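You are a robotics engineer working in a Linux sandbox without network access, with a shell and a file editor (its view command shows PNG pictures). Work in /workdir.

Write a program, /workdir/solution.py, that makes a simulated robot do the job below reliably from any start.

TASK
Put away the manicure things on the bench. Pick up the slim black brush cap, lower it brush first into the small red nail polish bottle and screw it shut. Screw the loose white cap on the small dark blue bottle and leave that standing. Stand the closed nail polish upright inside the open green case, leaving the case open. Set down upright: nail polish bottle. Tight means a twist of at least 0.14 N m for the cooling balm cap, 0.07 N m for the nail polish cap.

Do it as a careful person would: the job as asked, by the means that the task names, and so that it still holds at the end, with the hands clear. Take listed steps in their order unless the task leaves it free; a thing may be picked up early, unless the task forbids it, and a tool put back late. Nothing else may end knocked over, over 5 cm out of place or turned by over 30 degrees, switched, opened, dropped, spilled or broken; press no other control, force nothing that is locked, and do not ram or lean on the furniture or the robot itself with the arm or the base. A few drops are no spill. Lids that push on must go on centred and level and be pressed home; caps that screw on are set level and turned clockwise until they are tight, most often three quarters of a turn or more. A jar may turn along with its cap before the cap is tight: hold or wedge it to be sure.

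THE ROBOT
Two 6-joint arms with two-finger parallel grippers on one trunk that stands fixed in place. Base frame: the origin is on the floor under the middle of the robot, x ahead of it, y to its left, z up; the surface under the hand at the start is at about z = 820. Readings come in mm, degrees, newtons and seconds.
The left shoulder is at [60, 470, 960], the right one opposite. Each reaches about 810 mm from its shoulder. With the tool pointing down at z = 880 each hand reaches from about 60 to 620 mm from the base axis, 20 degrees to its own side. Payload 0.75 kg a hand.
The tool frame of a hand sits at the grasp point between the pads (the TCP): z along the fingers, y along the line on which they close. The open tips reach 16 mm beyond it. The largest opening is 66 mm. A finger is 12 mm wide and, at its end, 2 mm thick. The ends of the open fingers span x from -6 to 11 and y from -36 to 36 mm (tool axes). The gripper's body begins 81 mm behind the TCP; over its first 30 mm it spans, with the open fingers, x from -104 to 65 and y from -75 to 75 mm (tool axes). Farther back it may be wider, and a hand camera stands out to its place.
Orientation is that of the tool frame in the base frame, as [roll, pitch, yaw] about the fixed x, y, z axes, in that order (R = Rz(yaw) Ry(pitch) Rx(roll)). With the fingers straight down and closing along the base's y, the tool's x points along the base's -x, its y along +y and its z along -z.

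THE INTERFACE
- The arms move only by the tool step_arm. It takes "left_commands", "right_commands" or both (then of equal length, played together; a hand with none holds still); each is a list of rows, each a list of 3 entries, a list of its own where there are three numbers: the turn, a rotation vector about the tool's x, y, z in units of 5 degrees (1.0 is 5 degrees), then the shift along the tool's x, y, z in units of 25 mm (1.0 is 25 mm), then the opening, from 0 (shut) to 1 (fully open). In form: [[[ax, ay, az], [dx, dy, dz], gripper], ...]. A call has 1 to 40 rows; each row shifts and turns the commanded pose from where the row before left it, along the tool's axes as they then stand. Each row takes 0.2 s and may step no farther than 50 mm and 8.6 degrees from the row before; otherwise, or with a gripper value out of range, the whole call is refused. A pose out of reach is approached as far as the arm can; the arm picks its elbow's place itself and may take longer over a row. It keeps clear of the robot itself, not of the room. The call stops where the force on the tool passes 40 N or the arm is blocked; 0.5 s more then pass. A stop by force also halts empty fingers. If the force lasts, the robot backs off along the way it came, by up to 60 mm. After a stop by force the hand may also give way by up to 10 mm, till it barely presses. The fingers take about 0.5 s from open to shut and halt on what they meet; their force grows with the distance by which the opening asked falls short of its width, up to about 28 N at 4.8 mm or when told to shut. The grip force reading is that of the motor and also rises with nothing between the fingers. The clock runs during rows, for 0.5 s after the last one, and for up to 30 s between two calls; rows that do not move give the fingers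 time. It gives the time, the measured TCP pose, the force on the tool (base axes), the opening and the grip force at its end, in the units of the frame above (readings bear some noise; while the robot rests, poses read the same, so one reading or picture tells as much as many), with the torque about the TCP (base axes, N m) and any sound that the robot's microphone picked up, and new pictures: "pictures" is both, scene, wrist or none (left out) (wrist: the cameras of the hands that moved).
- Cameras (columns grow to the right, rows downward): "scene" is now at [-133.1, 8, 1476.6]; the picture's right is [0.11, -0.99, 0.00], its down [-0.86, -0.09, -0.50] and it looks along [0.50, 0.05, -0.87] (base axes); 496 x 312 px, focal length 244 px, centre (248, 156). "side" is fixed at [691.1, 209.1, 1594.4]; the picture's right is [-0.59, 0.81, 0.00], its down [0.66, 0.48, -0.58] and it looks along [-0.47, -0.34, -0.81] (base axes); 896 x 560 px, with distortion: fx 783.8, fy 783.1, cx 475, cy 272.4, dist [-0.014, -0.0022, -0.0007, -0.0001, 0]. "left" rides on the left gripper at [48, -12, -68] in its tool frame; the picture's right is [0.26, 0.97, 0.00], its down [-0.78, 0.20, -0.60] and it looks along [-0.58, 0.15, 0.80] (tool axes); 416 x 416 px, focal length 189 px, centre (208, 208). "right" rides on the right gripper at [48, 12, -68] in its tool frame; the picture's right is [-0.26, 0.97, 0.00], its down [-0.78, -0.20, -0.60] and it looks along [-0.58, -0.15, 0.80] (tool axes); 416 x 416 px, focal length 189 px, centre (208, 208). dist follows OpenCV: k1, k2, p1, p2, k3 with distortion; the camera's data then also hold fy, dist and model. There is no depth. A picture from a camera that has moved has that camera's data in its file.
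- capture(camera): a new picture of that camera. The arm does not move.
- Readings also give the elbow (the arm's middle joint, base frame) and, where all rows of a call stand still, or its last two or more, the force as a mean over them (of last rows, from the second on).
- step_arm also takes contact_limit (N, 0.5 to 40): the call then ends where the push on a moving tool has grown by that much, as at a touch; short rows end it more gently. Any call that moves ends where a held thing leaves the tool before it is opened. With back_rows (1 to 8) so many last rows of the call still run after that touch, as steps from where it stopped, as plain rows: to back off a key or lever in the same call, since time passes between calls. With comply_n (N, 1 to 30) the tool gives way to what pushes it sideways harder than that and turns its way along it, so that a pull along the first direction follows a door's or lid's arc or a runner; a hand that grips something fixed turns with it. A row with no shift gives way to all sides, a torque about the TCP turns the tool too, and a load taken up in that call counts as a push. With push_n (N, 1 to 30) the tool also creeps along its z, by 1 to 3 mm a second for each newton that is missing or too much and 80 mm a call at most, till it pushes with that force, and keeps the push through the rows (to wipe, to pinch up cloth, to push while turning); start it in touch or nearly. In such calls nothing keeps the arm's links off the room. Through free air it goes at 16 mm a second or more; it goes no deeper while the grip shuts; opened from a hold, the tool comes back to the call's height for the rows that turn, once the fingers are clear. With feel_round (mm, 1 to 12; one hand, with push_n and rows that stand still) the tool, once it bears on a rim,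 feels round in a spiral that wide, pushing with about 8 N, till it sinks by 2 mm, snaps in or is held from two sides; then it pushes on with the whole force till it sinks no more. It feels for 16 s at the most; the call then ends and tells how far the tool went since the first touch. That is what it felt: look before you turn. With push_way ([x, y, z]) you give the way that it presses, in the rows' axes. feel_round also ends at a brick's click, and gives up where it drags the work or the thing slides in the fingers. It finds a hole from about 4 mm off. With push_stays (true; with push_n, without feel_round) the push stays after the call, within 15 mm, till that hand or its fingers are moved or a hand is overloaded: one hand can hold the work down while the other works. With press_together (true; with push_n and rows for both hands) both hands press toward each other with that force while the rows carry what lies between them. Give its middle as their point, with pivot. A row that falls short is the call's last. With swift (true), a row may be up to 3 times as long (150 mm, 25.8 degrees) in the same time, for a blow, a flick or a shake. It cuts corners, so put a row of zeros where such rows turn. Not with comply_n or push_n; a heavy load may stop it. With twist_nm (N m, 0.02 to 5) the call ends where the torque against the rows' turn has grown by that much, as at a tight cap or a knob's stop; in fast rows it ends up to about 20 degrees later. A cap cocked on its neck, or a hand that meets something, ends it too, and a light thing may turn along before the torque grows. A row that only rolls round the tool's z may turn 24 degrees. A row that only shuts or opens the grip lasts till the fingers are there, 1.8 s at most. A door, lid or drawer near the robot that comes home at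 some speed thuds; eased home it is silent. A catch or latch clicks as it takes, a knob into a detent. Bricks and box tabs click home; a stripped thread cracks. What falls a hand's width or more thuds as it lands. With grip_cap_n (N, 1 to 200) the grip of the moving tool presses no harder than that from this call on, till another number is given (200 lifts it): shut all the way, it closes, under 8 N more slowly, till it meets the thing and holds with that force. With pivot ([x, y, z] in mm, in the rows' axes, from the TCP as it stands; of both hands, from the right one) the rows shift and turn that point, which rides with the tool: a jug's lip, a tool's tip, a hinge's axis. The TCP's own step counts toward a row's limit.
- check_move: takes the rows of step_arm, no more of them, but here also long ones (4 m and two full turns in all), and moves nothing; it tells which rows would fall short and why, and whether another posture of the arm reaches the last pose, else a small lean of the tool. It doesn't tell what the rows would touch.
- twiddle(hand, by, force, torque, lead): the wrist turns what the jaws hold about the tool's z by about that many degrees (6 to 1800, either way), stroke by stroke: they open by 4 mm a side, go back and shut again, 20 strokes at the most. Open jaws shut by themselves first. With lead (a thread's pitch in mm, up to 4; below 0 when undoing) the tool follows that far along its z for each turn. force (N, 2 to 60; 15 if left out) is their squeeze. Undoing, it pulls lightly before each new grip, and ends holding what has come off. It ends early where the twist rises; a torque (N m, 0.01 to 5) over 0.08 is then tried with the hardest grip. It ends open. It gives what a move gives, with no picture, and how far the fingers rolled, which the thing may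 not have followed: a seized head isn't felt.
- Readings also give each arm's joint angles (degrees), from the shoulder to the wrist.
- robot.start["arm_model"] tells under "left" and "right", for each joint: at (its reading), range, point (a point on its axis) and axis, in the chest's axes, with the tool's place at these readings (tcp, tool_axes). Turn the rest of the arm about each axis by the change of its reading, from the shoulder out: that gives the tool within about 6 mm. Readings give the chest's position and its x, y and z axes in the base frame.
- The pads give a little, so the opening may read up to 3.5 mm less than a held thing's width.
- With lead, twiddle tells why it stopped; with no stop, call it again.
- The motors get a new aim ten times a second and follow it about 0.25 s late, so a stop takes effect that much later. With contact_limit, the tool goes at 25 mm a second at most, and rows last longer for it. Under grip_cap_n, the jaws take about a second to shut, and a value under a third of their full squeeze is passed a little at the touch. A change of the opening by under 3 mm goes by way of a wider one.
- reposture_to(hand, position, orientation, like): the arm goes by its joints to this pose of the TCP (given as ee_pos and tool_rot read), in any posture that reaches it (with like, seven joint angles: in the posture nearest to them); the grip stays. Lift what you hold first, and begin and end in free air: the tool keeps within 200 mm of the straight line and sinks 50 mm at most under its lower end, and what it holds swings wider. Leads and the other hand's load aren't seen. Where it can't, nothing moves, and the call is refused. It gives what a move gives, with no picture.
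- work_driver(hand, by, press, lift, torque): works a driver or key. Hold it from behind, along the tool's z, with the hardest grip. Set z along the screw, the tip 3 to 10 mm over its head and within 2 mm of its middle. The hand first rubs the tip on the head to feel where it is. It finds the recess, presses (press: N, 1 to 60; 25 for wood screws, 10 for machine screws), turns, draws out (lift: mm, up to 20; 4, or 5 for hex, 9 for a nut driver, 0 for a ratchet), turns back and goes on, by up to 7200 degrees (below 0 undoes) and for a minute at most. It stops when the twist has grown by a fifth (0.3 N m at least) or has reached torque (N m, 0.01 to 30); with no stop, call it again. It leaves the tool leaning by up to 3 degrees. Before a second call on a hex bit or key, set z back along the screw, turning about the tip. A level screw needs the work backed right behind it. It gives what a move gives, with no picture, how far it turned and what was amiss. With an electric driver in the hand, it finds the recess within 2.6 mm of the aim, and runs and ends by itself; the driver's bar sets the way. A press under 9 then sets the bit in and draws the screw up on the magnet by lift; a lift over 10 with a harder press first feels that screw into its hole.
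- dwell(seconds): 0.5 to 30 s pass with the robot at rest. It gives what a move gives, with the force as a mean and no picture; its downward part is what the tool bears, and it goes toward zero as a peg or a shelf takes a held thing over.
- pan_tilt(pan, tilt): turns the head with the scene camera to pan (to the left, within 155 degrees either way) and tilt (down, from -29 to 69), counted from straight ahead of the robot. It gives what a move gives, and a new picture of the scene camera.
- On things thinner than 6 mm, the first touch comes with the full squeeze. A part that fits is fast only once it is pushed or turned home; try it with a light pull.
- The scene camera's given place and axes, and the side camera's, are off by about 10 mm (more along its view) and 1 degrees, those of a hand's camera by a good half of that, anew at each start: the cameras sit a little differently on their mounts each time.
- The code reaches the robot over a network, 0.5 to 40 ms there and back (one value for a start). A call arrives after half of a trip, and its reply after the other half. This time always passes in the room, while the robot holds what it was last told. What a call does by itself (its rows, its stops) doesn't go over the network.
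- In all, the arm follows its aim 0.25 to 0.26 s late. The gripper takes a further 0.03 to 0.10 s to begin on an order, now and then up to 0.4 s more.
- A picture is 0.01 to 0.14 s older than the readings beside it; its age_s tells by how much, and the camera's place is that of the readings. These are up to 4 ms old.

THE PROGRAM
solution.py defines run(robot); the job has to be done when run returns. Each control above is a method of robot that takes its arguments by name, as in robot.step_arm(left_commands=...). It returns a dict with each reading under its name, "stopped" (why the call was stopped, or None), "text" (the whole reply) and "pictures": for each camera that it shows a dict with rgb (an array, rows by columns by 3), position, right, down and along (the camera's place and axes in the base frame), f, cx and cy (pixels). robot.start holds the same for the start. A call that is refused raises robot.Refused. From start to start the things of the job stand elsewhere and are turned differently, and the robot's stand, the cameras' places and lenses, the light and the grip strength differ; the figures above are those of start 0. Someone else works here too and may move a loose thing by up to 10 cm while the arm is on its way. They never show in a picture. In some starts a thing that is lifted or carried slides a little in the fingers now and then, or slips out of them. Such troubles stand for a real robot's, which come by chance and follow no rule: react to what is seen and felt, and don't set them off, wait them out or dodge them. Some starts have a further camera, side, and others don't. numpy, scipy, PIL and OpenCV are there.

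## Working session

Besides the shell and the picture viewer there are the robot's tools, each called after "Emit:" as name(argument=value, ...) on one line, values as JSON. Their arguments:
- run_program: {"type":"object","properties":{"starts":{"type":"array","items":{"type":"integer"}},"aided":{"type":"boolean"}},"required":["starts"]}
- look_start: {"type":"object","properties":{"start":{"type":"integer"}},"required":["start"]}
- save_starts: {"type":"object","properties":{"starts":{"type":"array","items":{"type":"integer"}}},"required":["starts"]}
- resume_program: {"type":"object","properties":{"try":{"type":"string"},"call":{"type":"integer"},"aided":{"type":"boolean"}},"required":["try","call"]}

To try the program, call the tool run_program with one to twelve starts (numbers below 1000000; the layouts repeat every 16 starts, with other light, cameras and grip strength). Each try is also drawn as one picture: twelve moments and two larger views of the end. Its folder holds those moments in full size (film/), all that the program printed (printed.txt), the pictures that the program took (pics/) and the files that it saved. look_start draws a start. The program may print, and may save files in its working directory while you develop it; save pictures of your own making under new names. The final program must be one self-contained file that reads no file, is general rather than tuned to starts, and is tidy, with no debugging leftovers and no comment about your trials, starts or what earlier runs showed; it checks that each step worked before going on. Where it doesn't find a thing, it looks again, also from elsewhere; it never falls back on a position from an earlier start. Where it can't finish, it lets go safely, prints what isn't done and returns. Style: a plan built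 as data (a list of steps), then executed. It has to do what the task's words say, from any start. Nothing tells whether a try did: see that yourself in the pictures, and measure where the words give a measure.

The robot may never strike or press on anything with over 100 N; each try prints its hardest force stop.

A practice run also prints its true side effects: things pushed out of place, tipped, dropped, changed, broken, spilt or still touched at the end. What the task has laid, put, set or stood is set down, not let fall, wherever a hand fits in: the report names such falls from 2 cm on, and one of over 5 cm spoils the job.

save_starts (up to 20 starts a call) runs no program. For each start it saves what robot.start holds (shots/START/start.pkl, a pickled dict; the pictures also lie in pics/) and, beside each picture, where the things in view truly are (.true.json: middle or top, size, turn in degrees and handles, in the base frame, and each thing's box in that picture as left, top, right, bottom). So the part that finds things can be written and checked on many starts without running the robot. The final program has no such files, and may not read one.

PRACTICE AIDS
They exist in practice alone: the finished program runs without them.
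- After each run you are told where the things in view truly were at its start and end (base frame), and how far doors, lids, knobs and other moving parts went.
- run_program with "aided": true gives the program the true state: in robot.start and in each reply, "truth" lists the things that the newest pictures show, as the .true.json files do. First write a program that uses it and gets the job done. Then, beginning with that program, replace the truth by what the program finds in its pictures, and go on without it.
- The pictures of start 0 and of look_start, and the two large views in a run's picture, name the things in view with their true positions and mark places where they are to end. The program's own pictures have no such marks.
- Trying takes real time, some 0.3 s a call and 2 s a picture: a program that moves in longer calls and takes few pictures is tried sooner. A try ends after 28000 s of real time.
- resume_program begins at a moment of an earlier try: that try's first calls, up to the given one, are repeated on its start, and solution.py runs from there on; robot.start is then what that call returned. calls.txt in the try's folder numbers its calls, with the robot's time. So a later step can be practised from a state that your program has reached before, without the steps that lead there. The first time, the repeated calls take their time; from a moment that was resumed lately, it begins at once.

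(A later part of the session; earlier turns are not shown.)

```bash
cd /workdir; cat src/a_geom.py src/b_robot.py src/c_calib.py
```

```text
import collections
import contextlib
import copy
import itertools

import cv2
import numpy as np
from scipy.ndimage import map_coordinates
from scipy.spatial import cKDTree
from scipy.spatial.transform import Rotation

HANDS = ("left", "right")
UP = np.array([0.0, 0.0, 1.0])
DOWN = np.diag([-1.0, 1.0, -1.0])


class Trouble(Exception):
    """A step did not work out."""


# ------------------------------------------------------------------ geometry

def turn(vector):
    """Rotation matrix of a rotation vector in degrees."""
    return cv2.Rodrigues(np.radians(np.asarray(vector, float)))[0]


def turn_of(matrix):
    return Rotation.from_matrix(matrix).as_rotvec(degrees=True)


def yaw(angle):
    return turn([0, 0, angle])


def norm(vector):
    return float(np.linalg.norm(vector))


def unit(vector):
    return np.asarray(vector, float) / (norm(vector) + 1e-12)


def wrap(angle, period=360.0):
    return (angle + period / 2) % period - period / 2


def bearing(vector):
    return float(np.degrees(np.arctan2(vector[1], vector[0])))


def angle_between(a, b):
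    return float(np.degrees(np.arctan2(norm(np.cross(a, b)), np.dot(a, b))))


def swing(a, b):
    """The shortest rotation that takes direction a to direction b."""
    return turn(unit(np.cross(a, b)) * angle_between(a, b))


class Pose:
    """A rigid transform: place p in mm and axes R."""

    def __init__(self, p=(0, 0, 0), R=None):
        self.p = np.array(p, float)
        self.R = np.eye(3) if R is None else np.array(R, float)

    def __matmul__(self, other):
        return Pose(self.p + self.R @ other.p, self.R @ other.R)

    def __call__(self, points):
        return np.asarray(points, float) @ self.R.T + self.p

    def inverse(self):
        return Pose(-self.R.T @ self.p, self.R.T)

    def shifted(self, shift):
        return Pose(self.p + shift, self.R)

    def backed(self, distance):
        return self.shifted(-distance * self.R[:, 2])

    def toward(self, other, part):
        return Pose(self.p + part * (other.p - self.p),
                    self.R @ turn(part * turn_of(self.R.T @ other.R)))


def least_squares(residuals, x, spread, rounds=4, scale=2.0, centre=None):
    """Robust Gauss-Newton fit with a Gaussian prior; gives the fit and its covariance."""
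    x = np.array(x, float)
    spread = np.asarray(spread, float)
    centre = x.copy() if centre is None else centre
    for _ in range(rounds):
        r = residuals(x)
        J = np.stack([(residuals(x + 1e-3 * e) - r) / 1e-3 for e in np.eye(len(x))], 1)
        w = 1 / (1 + (r / scale) ** 2)
        H = J.T @ (J * w[:, None]) + np.diag(spread ** -2)
        x = x - np.linalg.solve(H, J.T @ (w * r) + (x - centre) / spread ** 2)
    return x, np.linalg.inv(H)


# ---------------------------------------------------------------- kinematics

class Chain:
    """The six joints of one arm: waist, shoulder, elbow and a spherical wrist."""

    def __init__(self, model, chest):
        used = [j for j, axis in enumerate(model["axis"]) if norm(axis) > 0.5]
        self.used = used
        points = np.array(model["point"])[used] + chest
        self.limits = np.array(model["range"])[used]
        self.shoulder = points[1]
        self.upper = norm(points[2] - points[1])
        self.fore = norm(points[4] - points[2])
        self.hand = norm(np.array(model["tcp"]) + chest - points[4])
        self.sense = np.sign(model["axis"][used[0]][2])
        rise = (points[2] - points[1])[2] / self.upper
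        ahead = np.cross(model["axis"][used[1]], UP) @ (points[2] - points[1])
        self.crook = np.sign(ahead) * np.degrees(np.arccos(rise)) - model["at"][used[1]]

    def links(self, q):
        """The elbow's place, the wrist's place and the tool's pose at joint angles q."""
        s = self.sense
        R = yaw(s * q[0])
        elbow = self.shoulder + R @ turn([0, q[1] + self.crook, 0])[:, 2] * self.upper
        R = R @ turn([0, q[1] + q[2], 0])
        wrist = elbow + R[:, 2] * self.fore
        R = R @ yaw(s * q[3]) @ turn([0, q[4], 0]) @ yaw(s * q[5])
        return elbow, wrist, Pose(wrist + R[:, 2] * self.hand, R)

    def forward(self, q):
        return self.links(q)[2]

    def stretch(self, pose):
        """How far the wrist is from the arm's full stretch, in mm."""
        return self.upper + self.fore - norm(pose.p - pose.R[:, 2] * self.hand - self.shoulder)

    def inverse(self, pose):
        """Joint angles for a pose, elbow up and wrist bent down."""
        d = pose.p - pose.R[:, 2] * self.hand - self.shoulder
        a, b, c = self.upper, self.fore, min(norm(d), self.upper + self.fore - 0.01)
        heading = bearing(d)
        bend = np.degrees(np.arccos(np.clip((c * c - a * a - b * b) / (2 * a * b), -1, 1)))
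        lean = angle_between(d, UP) - np.degrees(np.arcsin(b * np.sin(np.radians(bend)) / c))
        W = (yaw(heading) @ turn([0, lean + bend, 0])).T @ pose.R
        s = self.sense
        return np.array([s * heading, lean - self.crook, bend + self.crook,
                         s * bearing(W[:, 2]), angle_between(W[:, 2], UP),
                         s * bearing([-W[2, 0], W[2, 1]])])


# ----------------------------------------------------------------- the robot

FULL_OPEN = 66.0
BLOCKED = 10.0  # the cost from which a pose or a way counts as impossible
ROLL_END = 166.0
JOINT_LAG = np.array([0.06, 0.60, 0.20, 0.07, 0.12, 0.15])  # degrees lost to friction
JOINT_FINE = np.array([0.06, 0.06, 0.1, 0.04, 0.04, 0.4])  # degrees not worth a move


class Arm:
    """One arm with its calibration: joint offsets, sag and the hand camera's mount."""

    def __init__(self, hand, start):
        self.hand = hand
        self.side = 1.0 if hand == "left" else -1.0
        self.chain = Chain(start["arm_model"][hand], np.round(start["chest position"]))
        self.errors = np.zeros(len(CALIBRATION_SPREAD))
        self.read(start)
        self.slack = np.zeros(6)
        self.grip = self.width
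        picture = start["pictures"][hand]
        axes = np.c_[picture["right"], picture["down"], picture["along"]]
        camera = Pose(picture["position"], Rotation.from_matrix(axes).as_matrix())
        self.mount = self.chain.forward(self.q).inverse() @ camera

    def read(self, reply):
        axes = Rotation.from_euler("xyz", reply[self.hand + "_tool_rot"], degrees=True)
        self.q = self.chain.inverse(Pose(reply[self.hand + "_ee_pos"], axes.as_matrix()))
        self.width = reply[self.hand + "_width"]
        self.force = np.array(reply.get(self.hand + "_mean force", reply[self.hand + "_force"]))
        self.moment = np.array(reply[self.hand + "_moment"])

    def offsets(self, q, errors=None):
        """What has to be added to the read joint angles q to get the true ones."""
        e = self.errors if errors is None else errors
        fore, hand = np.sin(np.radians([q[1] + q[2], q[1] + q[2] + q[4]]))
        bracket = np.radians(q[5])
        sag = [0, e[12] * np.sin(np.radians(q[1])), e[13] * (fore - 1),
               e[14] * np.sin(bracket), e[15] * hand + e[16] * np.cos(bracket), 0]
        return e[:6] + sag

    def tool_at(self, q, errors=None):
        return self.chain.forward(q + self.offsets(q, errors))

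    def eye(self, errors=None):
        """The camera's pose in the tool frame."""
        e = self.errors if errors is None else errors
        return Pose(self.mount.p + e[6:9], turn(e[9:12]) @ self.mount.R)

    @property
    def pose(self):
        return self.tool_at(self.q)

    @property
    def aim(self):
        """The joint angles that the motors are pulling toward."""
        return self.q + self.slack

    @property
    def roll(self):
        """How far the last joint has turned clockwise."""
        return self.chain.sense * self.q[5]

    @property
    def torque(self):
        """The last motor's clockwise torque, friction included."""
        return -self.moment @ self.chain.forward(self.q).R[:, 2]

    def holds(self, grip):
        return self.grip == 0 and self.width > 0.45 * grip.width

    def joints_for(self, pose):
        """The joint readings at which the tool truly has this pose."""
        q = self.chain.inverse(pose)
        q = q - self.offsets(q - self.errors[:6])
        q[5] = wrap(q[5])
        return q

    def strain(self, pose):
        """How awkward a pose is for the arm: near 0 if easy, BLOCKED or more if out of reach."""
        spare = self.chain.stretch(pose)
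        if not 10 < spare < 400:
            return BLOCKED
        q = self.joints_for(pose)
        low, high = self.chain.limits.T
        if q[4] < 16 or abs(q[3]) > 75 or np.any((q < low + 4) | (q > high - 4)):
            return BLOCKED
        return (max(0, 35 - spare) / 25) ** 2 + 0.4 * (q[3] / 60) ** 2 + (max(0, 35 - q[4]) / 25) ** 2

    def reaches(self, pose):
        return self.strain(pose) < BLOCKED

    def heading(self, place):
        return bearing(np.asarray(place)[:2] - self.chain.shoulder[:2])

    def facing(self, place, lean=0.0, roll=0.0, swerve=0.0):
        """A pose at a place, fingers down, leaning away from the shoulder and rolled clockwise."""
        return Pose(place, yaw(self.heading(place) + swerve) @ turn([0, -lean, 0]) @ DOWN @ yaw(roll))

    def path(self, q, speed, start=None):
        """Joint aims along a straight line from the present aim to q, one for each row."""
        start = self.aim if start is None else start
        plain = np.array([1, 1, 1, 1, 1, 0])
        a, b = self.chain.forward(start * plain), self.chain.forward(q * plain)
        swung, rolled = norm(turn_of(a.R.T @ b.R)), abs(q[5] - start[5])
        rows = int(max(norm(b.p - a.p) / (0.2 * speed), (swung + rolled) / 8.0)) + 1
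        aims = []
        for part in np.arange(1, rows + 1) / rows:
            roll = self.chain.sense * (start[5] + part * (q[5] - start[5]))
            aims.append(self.chain.inverse(a.toward(b, part) @ Pose(R=yaw(roll))))
        return aims

    def path_to(self, q, speed, start=None):
        """Joint aims that end at the readings q, allowing for each joint's friction."""
        way = q - (self.q if start is None else start)
        kept = self.aim if start is None else q
        return self.path(np.where(abs(way) > JOINT_FINE, q + JOINT_LAG * np.sign(way), kept), speed, start)

    def rows(self, aims):
        """Rows for step_arm that pass through these aims, and the slack that they leave in the joints."""
        rows, last, q = [], self.chain.forward(self.aim), self.q
        for aim in aims:
            pose = self.chain.forward(aim)
            step = last.inverse() @ pose
            rows.append([list(turn_of(step.R) / 5), list(step.p / 25),
                         float(np.clip(self.grip / FULL_OPEN, 0, 1))])
            last, q = pose, np.clip(q, aim - JOINT_LAG, aim + JOINT_LAG)
        return rows, aims[-1] - q


class Rig:
    """Both arms, moved in true coordinates."""

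    def __init__(self, robot):
        self.robot = robot
        self.arms = [Arm(hand, robot.start) for hand in HANDS]

    def other(self, arm):
        return self.arms[arm is self.arms[0]]

    def play(self, paths, rest=0, **options):
        """Play joint aims for one or both arms."""
        length = max(len(aims) for aims in paths.values()) + rest
        paths = {arm: arm.rows(aims + [aims[-1]] * (length - len(aims))) for arm, aims in paths.items()}
        for first in range(0, length, 40):
            commands = {arm.hand + "_commands": rows[first:first + 40] for arm, (rows, _) in paths.items()}
            try:
                reply = self.robot.step_arm(**commands, **options)
            except self.robot.Refused as refusal:
                raise Trouble(f"a move was refused: {refusal}")
            for arm in self.arms:
                arm.read(reply)
            for arm, (_, slack) in paths.items():
                arm.slack = slack * (not reply["stopped"])
            if reply["stopped"]:
                raise Trouble("a move was " + reply["stopped"])

    def move(self, goals, speed=120.0, rest=1):
        """Move in a straight line to {arm: pose}."""
        self.play({arm: arm.path_to(arm.joints_for(pose), speed) for arm, pose in goals.items()}, rest)

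    def shift(self, arm, shift, point=(0, 0, 0), level=False, speed=40.0):
        """Shift a point of the tool without turning the aim; if level, the height is left to itself."""
        aim, goal, step = arm.chain.forward(arm.aim), arm.pose(point) + shift, np.zeros(3)
        for _ in range(25):
            q = arm.chain.inverse(aim.shifted(step))
            reached = arm.tool_at(np.clip(arm.q, q - JOINT_LAG, q + JOINT_LAG))
            step += 0.7 * (goal - reached(point)) * [1, 1, not level]
        self.play({arm: arm.path(arm.chain.inverse(aim.shifted(step)), speed)})

    def settle(self, arm, pose, within=0.6, height=1.2, point=(0, 0, 0), speed=50.0, tries=9):
        """Move until a point of the tool lies so near to where the pose puts it, across and in height."""
        bearing_up = arm.force[2]
        for n in range(tries):
            off, askew = pose(point) - arm.pose(point), norm(turn_of(arm.pose.R.T @ pose.R))
            if norm(off) > 40 or askew > (1.2 if n < 2 else 3.0):
                self.move({arm: pose}, speed)
            elif norm(off[:2]) > within or abs(off[2]) > height:
                self.shift(arm, off, point, level=abs(off[2]) < height, speed=speed)
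            else:
                return
            if arm.force[2] > max(bearing_up, 0) + 24:
                self.shift(arm, UP * 6)
                raise Trouble("the hand met something")

    def twist(self, arm, degrees, rest=1, **options):
        """Roll the tool clockwise."""
        rolls = np.linspace(0, degrees, int(degrees / 8) + 2)[1:]
        self.play({arm: [arm.aim + [0, 0, 0, 0, 0, arm.chain.sense * roll] for roll in rolls]}, rest, **options)

    def set_grip(self, arm, width):
        arm.grip = width
        self.play({arm: [arm.aim]}, 3)

    def look(self, arm):
        return View(arm, self.robot.capture(camera=arm.hand)["pictures"][arm.hand])


# --------------------------------------------------- pictures and calibration

# Joint offsets, camera place, camera turn and sag terms: how far each may be off.
CALIBRATION_SPREAD = np.array([1.2, 0.7, 0.7, 3, 2, 4] + [5] * 3 + [0.5] * 3 + [0.3, 0.2, 0.06, 0.2, 0.06])
BENCH_ABOUT = 820.0

# The straight edges of a finger's outline near its tip: x, y beyond the half opening, z.
FINGER_EDGES = np.array([[[13.0, 12.26, -8.46], [8.09, 1.98, 15.54]],
                         [[6.5, 0.17, 15.54], [-1.72, 0.14, 15.54]],
                         [[-1.72, 0.14, 15.54], [-14.51, 3.63, -20.46]]])
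FINGER_BODY = np.array([[8.1, 0, 15.6], [8.1, 2, 15.6], [-1.8, 0, 15.6], [-1.8, 2, 15.6],
                        [17.5, 21.5, -30], [17.5, 4.5, -30], [-18, 4.5, -30], [-18, 21.5, -30],
                        [22, 32, -50], [22, 6.5, -50], [-22, 6.5, -50], [-22, 32, -50]])


def finger(points, side, width):
    return (points + [0, width / 2, 0]) * [1, side, 1]


def sample(image, pixels):
    return map_coordinates(image, [pixels[..., 1], pixels[..., 0]], order=1, mode="nearest")


def find_edges(image, pixels, normals, reach, either_way=False):
    """Along each normal, the nearby place where the image rises most, and that rise."""
    t = np.arange(-reach - 2, reach + 2.01, 0.25)
    values = sample(image, pixels[:, None] + t[:, None] * normals[:, None])
    rise, t = values[:, 8:] - values[:, :-8], t[4:-4]
    rise = abs(rise) if either_way else rise
    best = np.argmax((rise * (1 - 0.3 * abs(t) / reach))[:, 4:-4], 1) + 4
    peak = rise[np.arange(len(pixels)), best]
    weight = np.maximum(rise - 0.5 * peak[:, None], 0) * (abs(np.arange(len(t)) - best[:, None]) <= 7)
    offset = (weight * t).sum(1) / (weight.sum(1) + 1e-9)
    return pixels + normals * offset[:, None], peak


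class View:
    """A picture of a hand camera, balanced so that the bench is white."""

    def __init__(self, arm, picture):
        self.arm, self.q, self.width = arm, arm.q.copy(), arm.width
        self.f = picture["f"]
        self.centre = np.array([picture["cx"], picture["cy"]]) - 0.5
        rgb = np.asarray(picture["rgb"], np.float32)
        self.size = np.array(rgb.shape[1::-1])
        upper = rgb[:rgb.shape[0] // 2].reshape(-1, 3)
        light = upper[upper.mean(1) >= np.percentile(upper.mean(1), 50)]
        self.rgb = rgb / np.median(light, 0)
        self.grey = self.rgb.mean(2)
        self.smooth = cv2.GaussianBlur(self.rgb, (0, 0), 0.8)
        self.tint = np.ptp(self.smooth, axis=2) / (self.grey + 1e-3)
        self.rough = cv2.morphologyEx(self.smooth.mean(2), cv2.MORPH_GRADIENT, np.ones((3, 3)))
        self.bench = (self.grey > 0.45) & (self.tint < 0.2)
        self.update()

    def update(self):
        self.tool = self.arm.tool_at(self.q)
        self.camera = self.tool @ self.arm.eye()
        self.hidden = self.cover([self.tool(finger(FINGER_BODY, side, self.width)) for side in (-1, 1)])
        self.cues, self.masks = {}, {}

    def cue(self, tone):
        if tone not in self.cues:
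            self.cues[tone] = tone.cue(*cv2.split(self.rgb))
        return self.cues[tone]

    def tinted(self, tone):
        if tone not in self.masks:
            self.masks[tone] = tone.test(*cv2.split(self.smooth)) & ~self.hidden
        return self.masks[tone]

    def blobs(self, tone):
        """The pixels that speak for a thing of this tone; a white one is lighter than the bench around it."""
        if not tone.either_way:
            return np.float32(self.tinted(tone))
        blue = self.smooth[..., 2]
        around = cv2.medianBlur(np.uint8(np.clip(blue * 160, 0, 255)), 51) / 160
        return np.float32(self.tinted(tone) * (around > 0.7) * np.clip((blue - around - 0.03) / 0.06, 0, 1))

    def project(self, points, camera=None):
        camera = camera or self.camera
        local = (np.asarray(points) - camera.p) @ camera.R
        return local[..., :2] / np.maximum(local[..., 2:], 1.0) * self.f + self.centre

    def on_level(self, pixels, z, camera=None):
        """Where the rays through these pixels meet the level z."""
        camera = camera or self.camera
        flat = (np.asarray(pixels) - self.centre) / self.f
        rays = np.concatenate([flat, np.ones(flat.shape[:-1] + (1,))], -1) @ camera.R.T
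        return camera.p + rays * (z - camera.p[2]) / np.minimum(rays[..., 2:], -1e-3)

    def inside(self, pixels, margin=2):
        return np.all((pixels > margin) & (pixels < self.size - 1 - margin), -1)

    def shows(self, pixels):
        """Which pixels lie in the picture and clear of the fingers."""
        shown = self.inside(pixels, 4)
        shown[shown] = ~self.hidden[tuple(np.round(pixels[shown]).astype(int).T[::-1])]
        return shown

    def sees(self, point):
        return angle_between(point - self.camera.p, self.camera.R[:, 2]) < 56

    def cover(self, clouds):
        """Mask of what some convex clouds of points hide."""
        mask = np.zeros(self.grey.shape, np.uint8)
        for cloud in clouds:
            if np.min((cloud - self.camera.p) @ self.camera.R[:, 2]) > 5:
                cv2.fillConvexPoly(mask, cv2.convexHull(np.int32(np.round(self.project(cloud)))), 1)
        return cv2.dilate(mask, np.ones((5, 5), np.uint8)) > 0

    def behind(self, clouds):
        """This view with more of it counted as hidden."""
        view = copy.copy(self)
        view.hidden, view.masks = self.hidden | self.cover(clouds), {}
        return view

    def from_above(self, images, corner, shape, z, step=1.0):
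        """Resample images on a level grid; the last result marks the cells that are seen well."""
        x, y = np.meshgrid(corner[0] + step * np.arange(shape[1]), corner[1] + step * np.arange(shape[0]))
        pixels = self.project(np.stack([x, y, np.full_like(x, z)], -1)).astype(np.float32)
        steep = np.hypot(x - self.camera.p[0], y - self.camera.p[1]) < 1.5 * (self.camera.p[2] - z)
        maps = [cv2.remap(np.float32(image), pixels[..., 0], pixels[..., 1], cv2.INTER_LINEAR)
                for image in images]
        return maps + [steep & self.inside(pixels)]


class Grain:
    """The grain of the bench top as one view shows it, at 1 mm a cell."""

    SIZE = 420

    def __init__(self, view, z):
        self.view, self.z = view, z
        self.corner = np.round(view.on_level(view.centre * [1, 0.62], z)[:2]) - self.SIZE // 2
        clean = cv2.erode(np.uint8(view.bench), np.ones((7, 7), np.uint8))
        shade, clean, seen = view.from_above([np.log(view.rgb[..., 1:].mean(2) + 0.02), clean],
                                             self.corner, (self.SIZE,) * 2, z)
        self.valid = np.float32((clean > 0.99) & seen)
        fine, coarse = (cv2.GaussianBlur(shade * self.valid, (0, 0), s)
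                        / (cv2.GaussianBlur(self.valid, (0, 0), s) + 1e-6) for s in (1.2, 4.0))
        self.image = np.clip((fine - coarse) * self.valid, -0.04, 0.04)

    def match(self, other, search, half=16):
        """Pixels of the two views that show the same spots of the bench, or None."""
        dx, dy = (self.corner - other.corner).astype(int)
        wide, found = half + search, []
        for y, x in itertools.product(range(half, self.SIZE - half, 22), repeat=2):
            u, v = x + dx, y + dy
            if min(u, v) < wide or max(u, v) >= self.SIZE - wide:
                continue
            patch = np.s_[y - half:y + half + 1, x - half:x + half + 1]
            if (self.valid[patch].mean() < 0.9
                    or other.valid[v - half:v + half + 1, u - half:u + half + 1].mean() < 0.75):
                continue
            score = cv2.matchTemplate(other.image[v - wide:v + wide + 1, u - wide:u + wide + 1],
                                      self.image[patch], cv2.TM_CCOEFF_NORMED)
            _, best, _, (i, j) = cv2.minMaxLoc(score)
            if best < 0.6 or not (0 < i < 2 * search and 0 < j < 2 * search):
                continue
            s = score[j - 1:j + 2, i - 1:i + 2].astype(float)
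            mixed = (s[2, 2] + s[0, 0] - s[0, 2] - s[2, 0]) / 4
            curve = [[s[1, 2] + s[1, 0] - 2 * best, mixed], [mixed, s[2, 1] + s[0, 1] - 2 * best]]
            if np.linalg.det(curve) > 1e-9:
                fine = -np.linalg.solve(curve, [s[1, 2] - s[1, 0], s[2, 1] - s[0, 1]]) / 2
                found.append([x, y, x + i - search + fine[0], y + j - search + fine[1]])
        if len(found) < 8:
            return None
        found = np.array(found) + np.tile(self.corner, 2)
        _, good = cv2.findHomography(found[:, :2], found[:, 2:], cv2.RANSAC, 1.2)
        if good is None or good.sum() < 8:
            return None
        found = found[good.ravel() > 0]
        z = np.full(len(found), self.z)
        return self.view.project(np.c_[found[:, :2], z]), other.view.project(np.c_[found[:, 2:], z])


def finger_outline(view, eye):
    """Points on the fingers' straight edges (tool frame), their pixels and outward normals."""
    points, normals = [], []
    for side in (-1, 1):
        for a, b in finger(FINGER_EDGES, side, view.width):
            along = unit(np.diff(view.project([a, b], eye), axis=0)[0])
            parts = np.linspace(0.15, 0.85, 5 if a[2] == b[2] else 10)
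            points += [a + part * (b - a) for part in parts]
            normals += [-side * np.array([along[1], -along[0]])] * len(parts)
    return np.array(points), view.project(points, eye), np.array(normals)


class Calibration:
    """Fits both arms' errors and the bench's height to the bench's grain and the fingers' outlines."""

    def __init__(self, arms):
        self.arms = arms
        self.z = BENCH_ABOUT
        self.views, self.matches, self.outlines = [], [], []

    def find_mount(self, arm, views):
        """Place the camera on its hand from pictures of the open, empty fingers."""
        def contrast(shift):
            eye = Pose(arm.mount.p + shift, arm.mount.R)
            total = 0.0
            for view, (points, _, normals) in zip(views, outlines):
                pixels = view.project(points, eye)
                total += np.sum(np.minimum(sample(view.grey, pixels + 3 * normals), 0.6)
                                - np.minimum(sample(view.grey, pixels - 3 * normals), 0.6))
            return total

        outlines = [finger_outline(view, arm.mount) for view in views]
        grid = itertools.product(np.arange(-15, 16, 2.0), np.arange(-14, 15, 2.0), range(-15, 16, 5))
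        arm.errors[6:9] = max(grid, key=contrast)
        for reach in (5, 3, 2):
            edges = [self.finger_edges(view, reach) for view in views]
            arm.errors, _ = least_squares(
                lambda e: np.concatenate([self.finger_misfit(edge, e) for edge in edges]),
                arm.errors, CALIBRATION_SPREAD, centre=np.zeros_like(arm.errors))
        self.outlines += edges

    @staticmethod
    def finger_edges(view, reach):
        points, pixels, normals = finger_outline(view, view.arm.eye())
        found, rise = find_edges(view.grey, pixels, normals, reach)
        good = (rise > 0.25) & (sample(view.grey, found - 2 * normals) < 0.4)
        return view, points[good], found[good], normals[good]

    @staticmethod
    def finger_misfit(edge, errors):
        view, points, found, normals = edge
        return np.sum((view.project(points, view.arm.eye(errors)) - found) * normals, 1) / 0.5

    def add(self, views, searches=(4,)):
        """Match new views with the nearest others and fit everything anew."""
        older, kept = list(self.views), list(self.matches)
        self.views += views
        for search in searches:
            for view in views:
                view.update()
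            spots = np.array([v.on_level(v.centre * [1, 0.6], self.z) for v in self.views])
            pairs = set()
            for i in range(len(older), len(self.views)):
                order = [j for j in np.argsort(np.linalg.norm(spots - spots[i], axis=1)) if j != i]
                across = [j for j in order if self.views[j].arm is not self.views[i].arm]
                pairs |= {(min(i, j), max(i, j)) for j in order[:4] + across[:1]}
            grains = {i: Grain(self.views[i], self.z) for i in set(itertools.chain(*pairs))}
            found = [(self.views[i], self.views[j], grains[i].match(grains[j], search)) for i, j in pairs]
            self.matches = kept + [match for match in found if match[2]]
            self.fit(scale=2.0 if search < 10 else 6.0, rounds=3 if search < 10 else 7)

    def fit(self, scale, rounds):
        n = len(CALIBRATION_SPREAD)

        def misfit(x):
            errors = {arm: x[k * n:(k + 1) * n] for k, arm in enumerate(self.arms)}
            eyes = {arm: arm.eye(e) for arm, e in errors.items()}
            cameras = {v: v.arm.tool_at(v.q, errors[v.arm]) @ eyes[v.arm] for v in self.views}
            parts = [(b.project(a.on_level(in_a, x[-1], cameras[a]), cameras[b]) - in_b).ravel() / 1.5
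                     for a, b, (in_a, in_b) in self.matches]
            return np.concatenate(parts + [self.finger_misfit(e, errors[e[0].arm]) for e in self.outlines])

        x = np.concatenate([arm.errors for arm in self.arms] + [[self.z]])
        x, _ = least_squares(misfit, x, np.r_[CALIBRATION_SPREAD, CALIBRATION_SPREAD, 3.0], rounds, scale,
                             centre=np.r_[np.zeros(2 * n), BENCH_ABOUT])
        for k, arm in enumerate(self.arms):
            arm.errors = x[k * n:(k + 1) * n]
        self.z = x[-1]
        for view in self.views:
            view.update()
```

```bash
cd /workdir; cat src/d_shapes.py src/e_search.py src/f_space.py
```

```text
# -------------------------------------------------------- shapes of the things

# A colour: a test for its pixels, a value that rises across its outline, and the least such rise.
Tone = collections.namedtuple("Tone", "test cue weakest either_way", defaults=[False])

RED = Tone(lambda r, g, b: (r > 1.7 * g + 0.03) & (r > 1.45 * b), lambda r, g, b: g - r, 0.1)
BLUE = Tone(lambda r, g, b: (b > 1.22 * r + 0.02) & (b > 1.12 * g) & (r < 0.7),
            lambda r, g, b: np.minimum(r, b), 0.1)
GREEN = Tone(lambda r, g, b: (g > 1.07 * r) & (g > 1.14 * b) & (r > 0.88 * b),
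             lambda r, g, b: (r + b) / 2 - g, 0.05)
BLACK = Tone(lambda r, g, b: (r + g + b < 1.0) & (abs(r - b) < 0.09) & (abs(r - g) < 0.06),
             lambda r, g, b: (r + g + b) / 3, 0.12)
WHITE = Tone(lambda r, g, b: (g > 0.3) & (abs(r - g) < 0.15 * g) & (b > 0.88 * g) & (b < 1.3 * g),
             lambda r, g, b: (r + g + b) / 3, 0.05, either_way=True)
HOLE = Tone(None, lambda r, g, b: r, 0.12)

CIRCLE = np.array([[np.cos(a), np.sin(a)] for a in np.arange(32) * np.pi / 16])


def subdivide(points, step=4.0):
    """The same polyline with its points at most a step apart."""
    points = np.asarray(points, float)
    pieces = [np.linspace(a, b, int(norm(b - a) / step) + 1, endpoint=False)
              for a, b in zip(points, points[1:])]
    return np.vstack(pieces + [points[-1:]])


def sweep(loop, *profile):
    """The surface made by a loop that is scaled and raised as the (scale, z) pairs tell."""
    size = np.abs(loop).max()
    return np.vstack([np.c_[loop * radius / size, np.full(len(loop), z)]
                      for radius, z in subdivide(np.array(profile) * [size, 1])])


def cushion(half, bulge):
    """A square whose sides bulge outward."""
    t = np.linspace(-1, 1, 9)[:-1]
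    side = np.c_[half - bulge * t * t, (half - bulge) * t]
    return np.vstack([side @ yaw(angle)[:2, :2].T for angle in (0, 90, 180, 270)])


def rounded(a, b, radius):
    """A rectangle with half sides a and b and round corners."""
    loop = radius * CIRCLE + np.sign(CIRCLE[np.arange(32) // 8 * 8 + 4]) * [a - radius, b - radius]
    return subdivide(np.r_[loop, loop[:1]], 5.0)[:-1]


class Shape:
    """A form that stands on z = 0: convex parts and upward rims, each a pair of points and tone.

    It looks the same after a turn by its period, in degrees; that of a round one is 1.
    Glossy sides mirror the bench when seen from above; then only the first part's crown shows.
    """

    def __init__(self, parts, rims=(), period=1, crown=None):
        self.parts, self.rims, self.period = list(parts), list(rims), period
        self.crown = crown or self.parts[0]
        self.points = np.vstack([points for points, _ in parts])
        self.height = self.points[:, 2].max()
        self.radius = np.abs(self.points[:, :2]).max()
        self.middle = UP * self.height / 2

    def topped(self, cap, z):
        """This shape with a cap whose foot is at the height z."""
        def raised(items):
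            return [(points + UP * z, tone) for points, tone in items]
        return Shape(self.parts + raised(cap.parts), raised(cap.rims), self.period, self.crown)


SQUARE, OBLONG = cushion(13.1, 2.4), rounded(49.7, 34, 17)
LID_HINGE = Pose([0, 34, 37.7], turn([-120, 0, 0])) @ Pose([0, -34, 0])
POLISH = Shape([(sweep(SQUARE, (0.92, 0), (1, 2), (1, 31), (0.86, 33), (0.3, 35.5)), RED)],
               [(sweep(SQUARE, (0.3, 35.5)), HOLE)], period=90)
BRUSH = Shape([(sweep(CIRCLE, (7.3, 28.3), (7.3, 58.2), (6.2, 59.7)), BLACK),
               (sweep(CIRCLE[::4], (1.5, 0), (1.7, 9)), RED)])
BALM = Shape([(sweep(CIRCLE, (15, 0), (15.4, 2), (15.5, 34.5), (9.6, 45.6)), BLUE),
              (sweep(CIRCLE, (8.4, 50.4), (8.4, 67.8)), BLUE)],
             crown=(sweep(CIRCLE, (15.5, 34.5), (9.6, 45.6)), BLUE))
BALM_CAP = Shape([(sweep(CIRCLE, (11.45, 0), (11.45, 17.4)), WHITE)], [(sweep(CIRCLE, (11.45, 17.4)), WHITE)])
CASE = Shape([(sweep(OBLONG, (1, 0), (1, 35.7)), GREEN),
              (LID_HINGE(sweep(OBLONG, (1, -1.3), (1, 2.3), (0.05, 2.3))), GREEN)], period=360)


# --------------------------------------------------- fitting shapes to pictures

class Sighting:
    """How a shape at a pose should look in a view, and the edges found along that outline."""

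    def __init__(self, shape, pose, view, reach):
        self.view, self.tried, self.hulls = view, 0, []
        eye = pose.inverse()(view.camera.p)
        core = shape.crown if angle_between(eye - shape.middle, UP) < 31 else shape.parts[0]
        rims = [(points, tone) for points, tone in shape.rims if points[0, 2] < eye[2] - 10]
        for points, tone in [core] + shape.parts[1:] + rims:
            pixels = np.float32(view.project(pose(points)))
            order = cv2.convexHull(pixels, returnPoints=False).ravel()
            self.hulls.append((points[order], pixels[order], tone))
        del self.hulls[len(self.hulls) * int(view.sees(pose(shape.middle))):]
        self.parts = self.hulls[:len(shape.parts)]
        found = [[np.zeros((0, n))] for n in (3, 2, 2)]
        for k, (corners, pixels, tone) in enumerate(self.hulls):
            points, normals = self.along(corners, pixels)
            spots = view.project(pose(points))
            keep = view.shows(spots)
            for j, (_, other, _) in enumerate(self.parts):
                if j != k < len(self.parts):
                    keep &= [cv2.pointPolygonTest(other, spot, True) < -1.5 for spot in spots.tolist()]
            if keep.any():
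                edges, rise = find_edges(view.cue(tone), spots[keep], normals[keep], reach, tone.either_way)
                for column, values in zip(found, (points[keep], edges, normals[keep])):
                    column.append(values[rise > tone.weakest])
                self.tried += keep.sum()
        self.points, self.edges, self.normals = map(np.vstack, found)

    @staticmethod
    def along(corners, pixels):
        """Points about two pixels apart along a hull, and its outward normals there."""
        steps = np.roll(pixels, -1, 0) - pixels
        lengths = np.linalg.norm(steps, axis=1) + 1e-6
        ends = np.r_[0, np.cumsum(lengths)]
        at = np.linspace(0.1, ends[-1], int(np.clip(ends[-1] / 2, 8, 90)), endpoint=False)
        i = np.clip(np.searchsorted(ends, at) - 1, 0, len(steps) - 1)
        part = ((at - ends[i]) / lengths[i])[:, None]
        points = corners[i] + part * (np.roll(corners, -1, 0)[i] - corners[i])
        return points, steps[i][:, ::-1] * [1, -1] / lengths[i][:, None]

    def misfit(self, pose):
        return np.sum((self.view.project(pose(self.points)) - self.edges) * self.normals, 1)

    def colour_share(self):
        """How much of what lies inside the outline has the shape's colours."""
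        right, whole = np.zeros((2,) + self.view.grey.shape, bool)
        for _, pixels, tone in self.parts:
            inside = cv2.fillConvexPoly(np.zeros(whole.shape, np.uint8), np.int32(np.round(pixels)), 1) > 0
            whole |= inside & ~self.view.hidden
            right |= inside & self.view.tinted(tone)
        return right.sum() / (whole.sum() + 1)


def fit_shape(shape, views, pose, spread, reaches=(6, 3, 2), axes=np.eye(3)):
    """Fit a shape's pose to its outline in some views, and score how well they bear it out (0 to 1).

    The spread tells how far it may shift along and turn about the given axes.
    """
    spread = np.array(spread, float)
    if shape.period == 1:
        spread[3:] *= abs(pose.R[:, 2] @ axes) < 0.95
    free, middle = np.flatnonzero(spread), pose(shape.middle)

    def posed(x):
        change = np.zeros(6)
        change[free] = x
        R = turn(axes @ change[3:]) @ pose.R
        return Pose(middle + axes @ change[:3] - R @ shape.middle, R)

    def misfit(x):
        at = posed(x)
        return np.concatenate([sighting.misfit(at) for sighting in sightings]) / 0.6

    x = np.zeros(len(free))
    for reach in reaches:
        sightings = [Sighting(shape, posed(x), view, reach) for view in views]
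        if sum(len(sighting.points) for sighting in sightings) < 10:
            return pose, 0.0
        x, _ = least_squares(misfit, x, spread[free], 3, scale=reach / 2, centre=np.zeros(len(free)))
    scores = sorted((np.sum(abs(s.misfit(posed(x))) < 1) / max(s.tried, 24) * min(1, s.colour_share() / 0.45),
                     min(s.tried, 60)) for s in sightings if s.tried)
    values, weights = np.transpose(scores[len(scores) // 3:])
    return posed(x), float(values @ weights / weights.sum())


def best_fit(shape, views, starts, spread, axes=np.eye(3)):
    """The best of the fits from several starting poses; an earlier start wins a near tie."""
    fits = [fit_shape(shape, views, start, spread, (7, 4, 2), axes) for start in starts]
    top = max(score for _, score in fits)
    return next(fit for fit in fits if fit[1] >= top - 0.03)


# ------------------------------------------------------- searching the bench

ON_BENCH = [10, 10, 0, 0, 0, 15]  # how far a resting thing's fit may shift and turn
SEEN, SURE = 0.45, 0.7  # the scores from which a fit counts as the thing, and beyond doubt


def best_views(views, point, count=4):
    """The nearest views that show a point."""
    showing = [view for view in views if view.sees(point) and view.shows(view.project([point]))[0]]
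    return sorted(showing, key=lambda view: norm(view.camera.p - point))[:count]


def likely_places(views, tone, size, z):
    """Places on the level z where the views agree on a blob of this tone and size, best first."""
    corner, cells, step = np.array([200.0, -500.0]), (334, 160), 3.0
    votes, seen = np.zeros((2,) + cells, np.float32)
    for view in views:
        blob, hidden, near = view.from_above([view.blobs(tone), view.hidden], corner, cells, z, step)
        votes += blob * near
        seen += near * (1 - hidden)
    votes /= np.maximum(seen, 1)
    blobs = cv2.GaussianBlur(votes, (0, 0), size / step / 2) - cv2.GaussianBlur(votes, (0, 0), size / step * 1.3)
    rows, columns = np.nonzero((blobs == cv2.dilate(blobs, np.ones((7, 7)))) & (blobs > 0.02))
    order = np.argsort(-blobs[rows, columns])
    return [np.r_[corner + step * np.array([columns[i], rows[i]]), z] for i in order]


def overlap_fits(shape, views, rests):
    """Shift each resting pose to where its outline encloses most of its colour and least else; the best come first."""
    steps = np.linspace(-0.7, 0.7, 7) * shape.radius
    starts = [rest.shifted([x, y, 0]) for rest in rests for x in steps for y in steps]
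    parts = [points[::7] for points, tone in shape.parts if tone is shape.parts[0][1]]
    gains = np.zeros(len(starts))
    for view in views:
        worth = ((2 * view.blobs(shape.parts[0][1]) - 1) * ~view.hidden)[::4, ::4]
        weight = norm(view.camera.p - rests[0](shape.middle)) ** 2
        for i, start in enumerate(starts):
            inside = np.zeros(worth.shape, np.uint8)
            for points in parts:
                cv2.fillConvexPoly(inside, cv2.convexHull(np.int32(view.project(start(points)) * 4)), 1, shift=4)
            gains[i] += weight * np.sum(worth * inside)
    gains = gains.reshape(len(rests), -1)
    return [starts[i * gains.shape[1] + gains[i].argmax()] for i in np.argsort(-gains.max(1))]


def find(shape, views, bench, fallen=False, near=None, within=300):
    """Search some views for a shape that stands on the bench, or lies on it; gives its pose and score."""
    core, tone = shape.parts[0]
    middle = UP * (core[:, 2].min() + core[:, 2].max()) / 2
    if fallen:
        rests = [Pose(UP * shape.radius, yaw(angle) @ turn([0, 90, 0])) for angle in range(0, 360, 20)]
    else:
        rests = [Pose(R=yaw(angle)) for angle in range(0, shape.period, 15)]
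    level = rests[0](middle)[2] * (1 + tone.either_way)
    places = likely_places(views, tone, shape.radius, bench + level)
    places = [place for place in places if near is None or norm((place - near)[:2]) < within]
    best = None, 0.0
    for place in places[:5]:
        nearest = best_views(views, place)
        starts = [rest.shifted(np.r_[(place - rest(middle))[:2], bench]) for rest in rests]
        if len(starts) > 6 and nearest:
            starts = overlap_fits(shape, nearest, starts)[:4]
        fits = [fit_shape(shape, nearest[:3], start, ON_BENCH, (7, 4)) for start in starts]
        fit = fit_shape(shape, nearest, max(fits, key=lambda fit: fit[1])[0], ON_BENCH, (3, 2))
        best = max(best, fit, key=lambda fit: fit[1])
        if best[1] > SURE:
            break
    return best


def clutter_cells(views, bench, things, step=6.0):
    """The spots of the bench that are taken by anything but the job's things."""
    corner, cells = np.array([280.0, -500.0]), (168, 72)
    bare, seen = np.zeros((2,) + cells)
    for view in views:
        known = view.hidden | view.cover([thing.pose(thing.shape.points) for thing in things])
        known = cv2.dilate(np.uint8(known), np.ones((5, 5)))
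        plain = cv2.morphologyEx(np.uint8((view.grey > 0.72) & (view.tint < 0.12) & (view.rough < 0.08)),
                                 cv2.MORPH_OPEN, np.ones((7, 7)))
        plain, known, near = view.from_above([plain, known], corner, cells, bench + 3, step)
        bare += plain * near * (known == 0)
        seen += near * (known == 0)
    taken = np.uint8((seen >= 2) & (bare < np.minimum(1.5, 0.3 * seen)))
    count, labels = cv2.connectedComponents(taken)
    own = cKDTree(np.vstack([thing.pose(thing.shape.points)[:, :2] for thing in things]))
    patches = [corner + step * np.argwhere(labels == label)[:, ::-1] for label in range(1, count)]
    patches = [patch for patch in patches if len(patch) >= 6 and own.query(patch)[0].max() > 48]
    spots = np.vstack(patches + [corner])
    return spots[own.query(spots)[0] > 16]


# ------------------------------------------------------------- keeping clear

LOW_CLUTTER, TALL_CLUTTER = 92.0, 185.0  # other things surely reach the first height and may reach the second


def box(x, y, z, step=12.0):
    """Points on the faces of a box."""
    axes = [np.linspace(low, high, int((high - low) / step) + 2) for low, high in (x, y, z)]
    grid = np.array(list(itertools.product(*axes)))
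    return grid[np.any((grid == grid.min(0)) | (grid == grid.max(0)), 1)]


PALM = np.vstack([box((-106, -25), (-30, 30), (-124, -85)), box((-25, 25), (-75, 75), (-111, -81)),
                  box((33, 65), (-30, 30), (-111, -52)), box((-40, 40), (-40, 40), (-220, -111), 20)])
FINGER = np.vstack([subdivide([[tip, y * 2, 15.6], [x * 18, 4.5 + y * 17, -30], [x * 22, 6.5 + y * 35, -81]], 6)
                    for x, tip in ((-1, -1.8), (0, 3.1), (1, 8.1)) for y in (0, 1)])


class Body:
    """A hand and its load as points in the tool frame, with the gaps they keep to things and to the bench."""

    def __init__(self, width, load=np.zeros((0, 3))):
        fingers = np.vstack([finger(FINGER, side, width) for side in (-1, 1)])
        self.points = np.vstack([PALM, fingers, load])
        self.gaps = np.r_[np.full(len(PALM), 11.0), 4.5 - fingers[:, 2] / 16, np.full(len(load), 4.0)]
        self.floors = np.r_[np.full(len(PALM), 10.0), np.full(len(fingers), 1.0), np.full(len(load), -9.0)]


class Space:
    """What a hand has to keep clear of: the bench, the clutter on it and some clouds of points."""

    def __init__(self, bench, clutter, clouds):
        self.bench, self.clutter, self.solids = bench, cKDTree(clutter), cKDTree(np.vstack(clouds))

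    def risk(self, body, pose, comfort=14.0):
        """0 where a body has room, 1 where it barely has, BLOCKED or more where it may touch."""
        points = pose(body.points)
        heights = points[:, 2] - self.bench
        beside = self.clutter.query(points[:, :2], distance_upper_bound=40)[0] - body.gaps
        apart = self.solids.query(points, distance_upper_bound=40)[0] - body.gaps
        room = min(apart.min(), np.min(beside[heights < LOW_CLUTTER], initial=40))
        depth = max(-room, np.max(body.floors - heights))
        if depth > 0:
            return BLOCKED + depth
        lowest = np.min(heights[beside < 3], initial=TALL_CLUTTER)
        return max(0, 1 - room / comfort) ** 2 + 3 * np.sqrt((TALL_CLUTTER - lowest) / (TALL_CLUTTER - LOW_CLUTTER))

    def room(self, places):
        """How far places on the bench lie from everything else."""
        low = self.solids.data[self.solids.data[:, 2] < self.bench + 110, :2]
        return cKDTree(np.vstack([low, self.clutter.data])).query(np.asarray(places)[..., :2])[0]


def cheapest(options, further, limit=BLOCKED):
    """Of (cost, option) pairs, the one that is cheapest once further(option) is added; or (limit, None)."""
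    best = limit, None
    for cost, option in sorted(options, key=lambda pair: pair[0]):
        if cost >= best[0] - 0.03:
            break
        best = min(best, (cost + further(option), option), key=lambda pair: pair[0])
    return best
```

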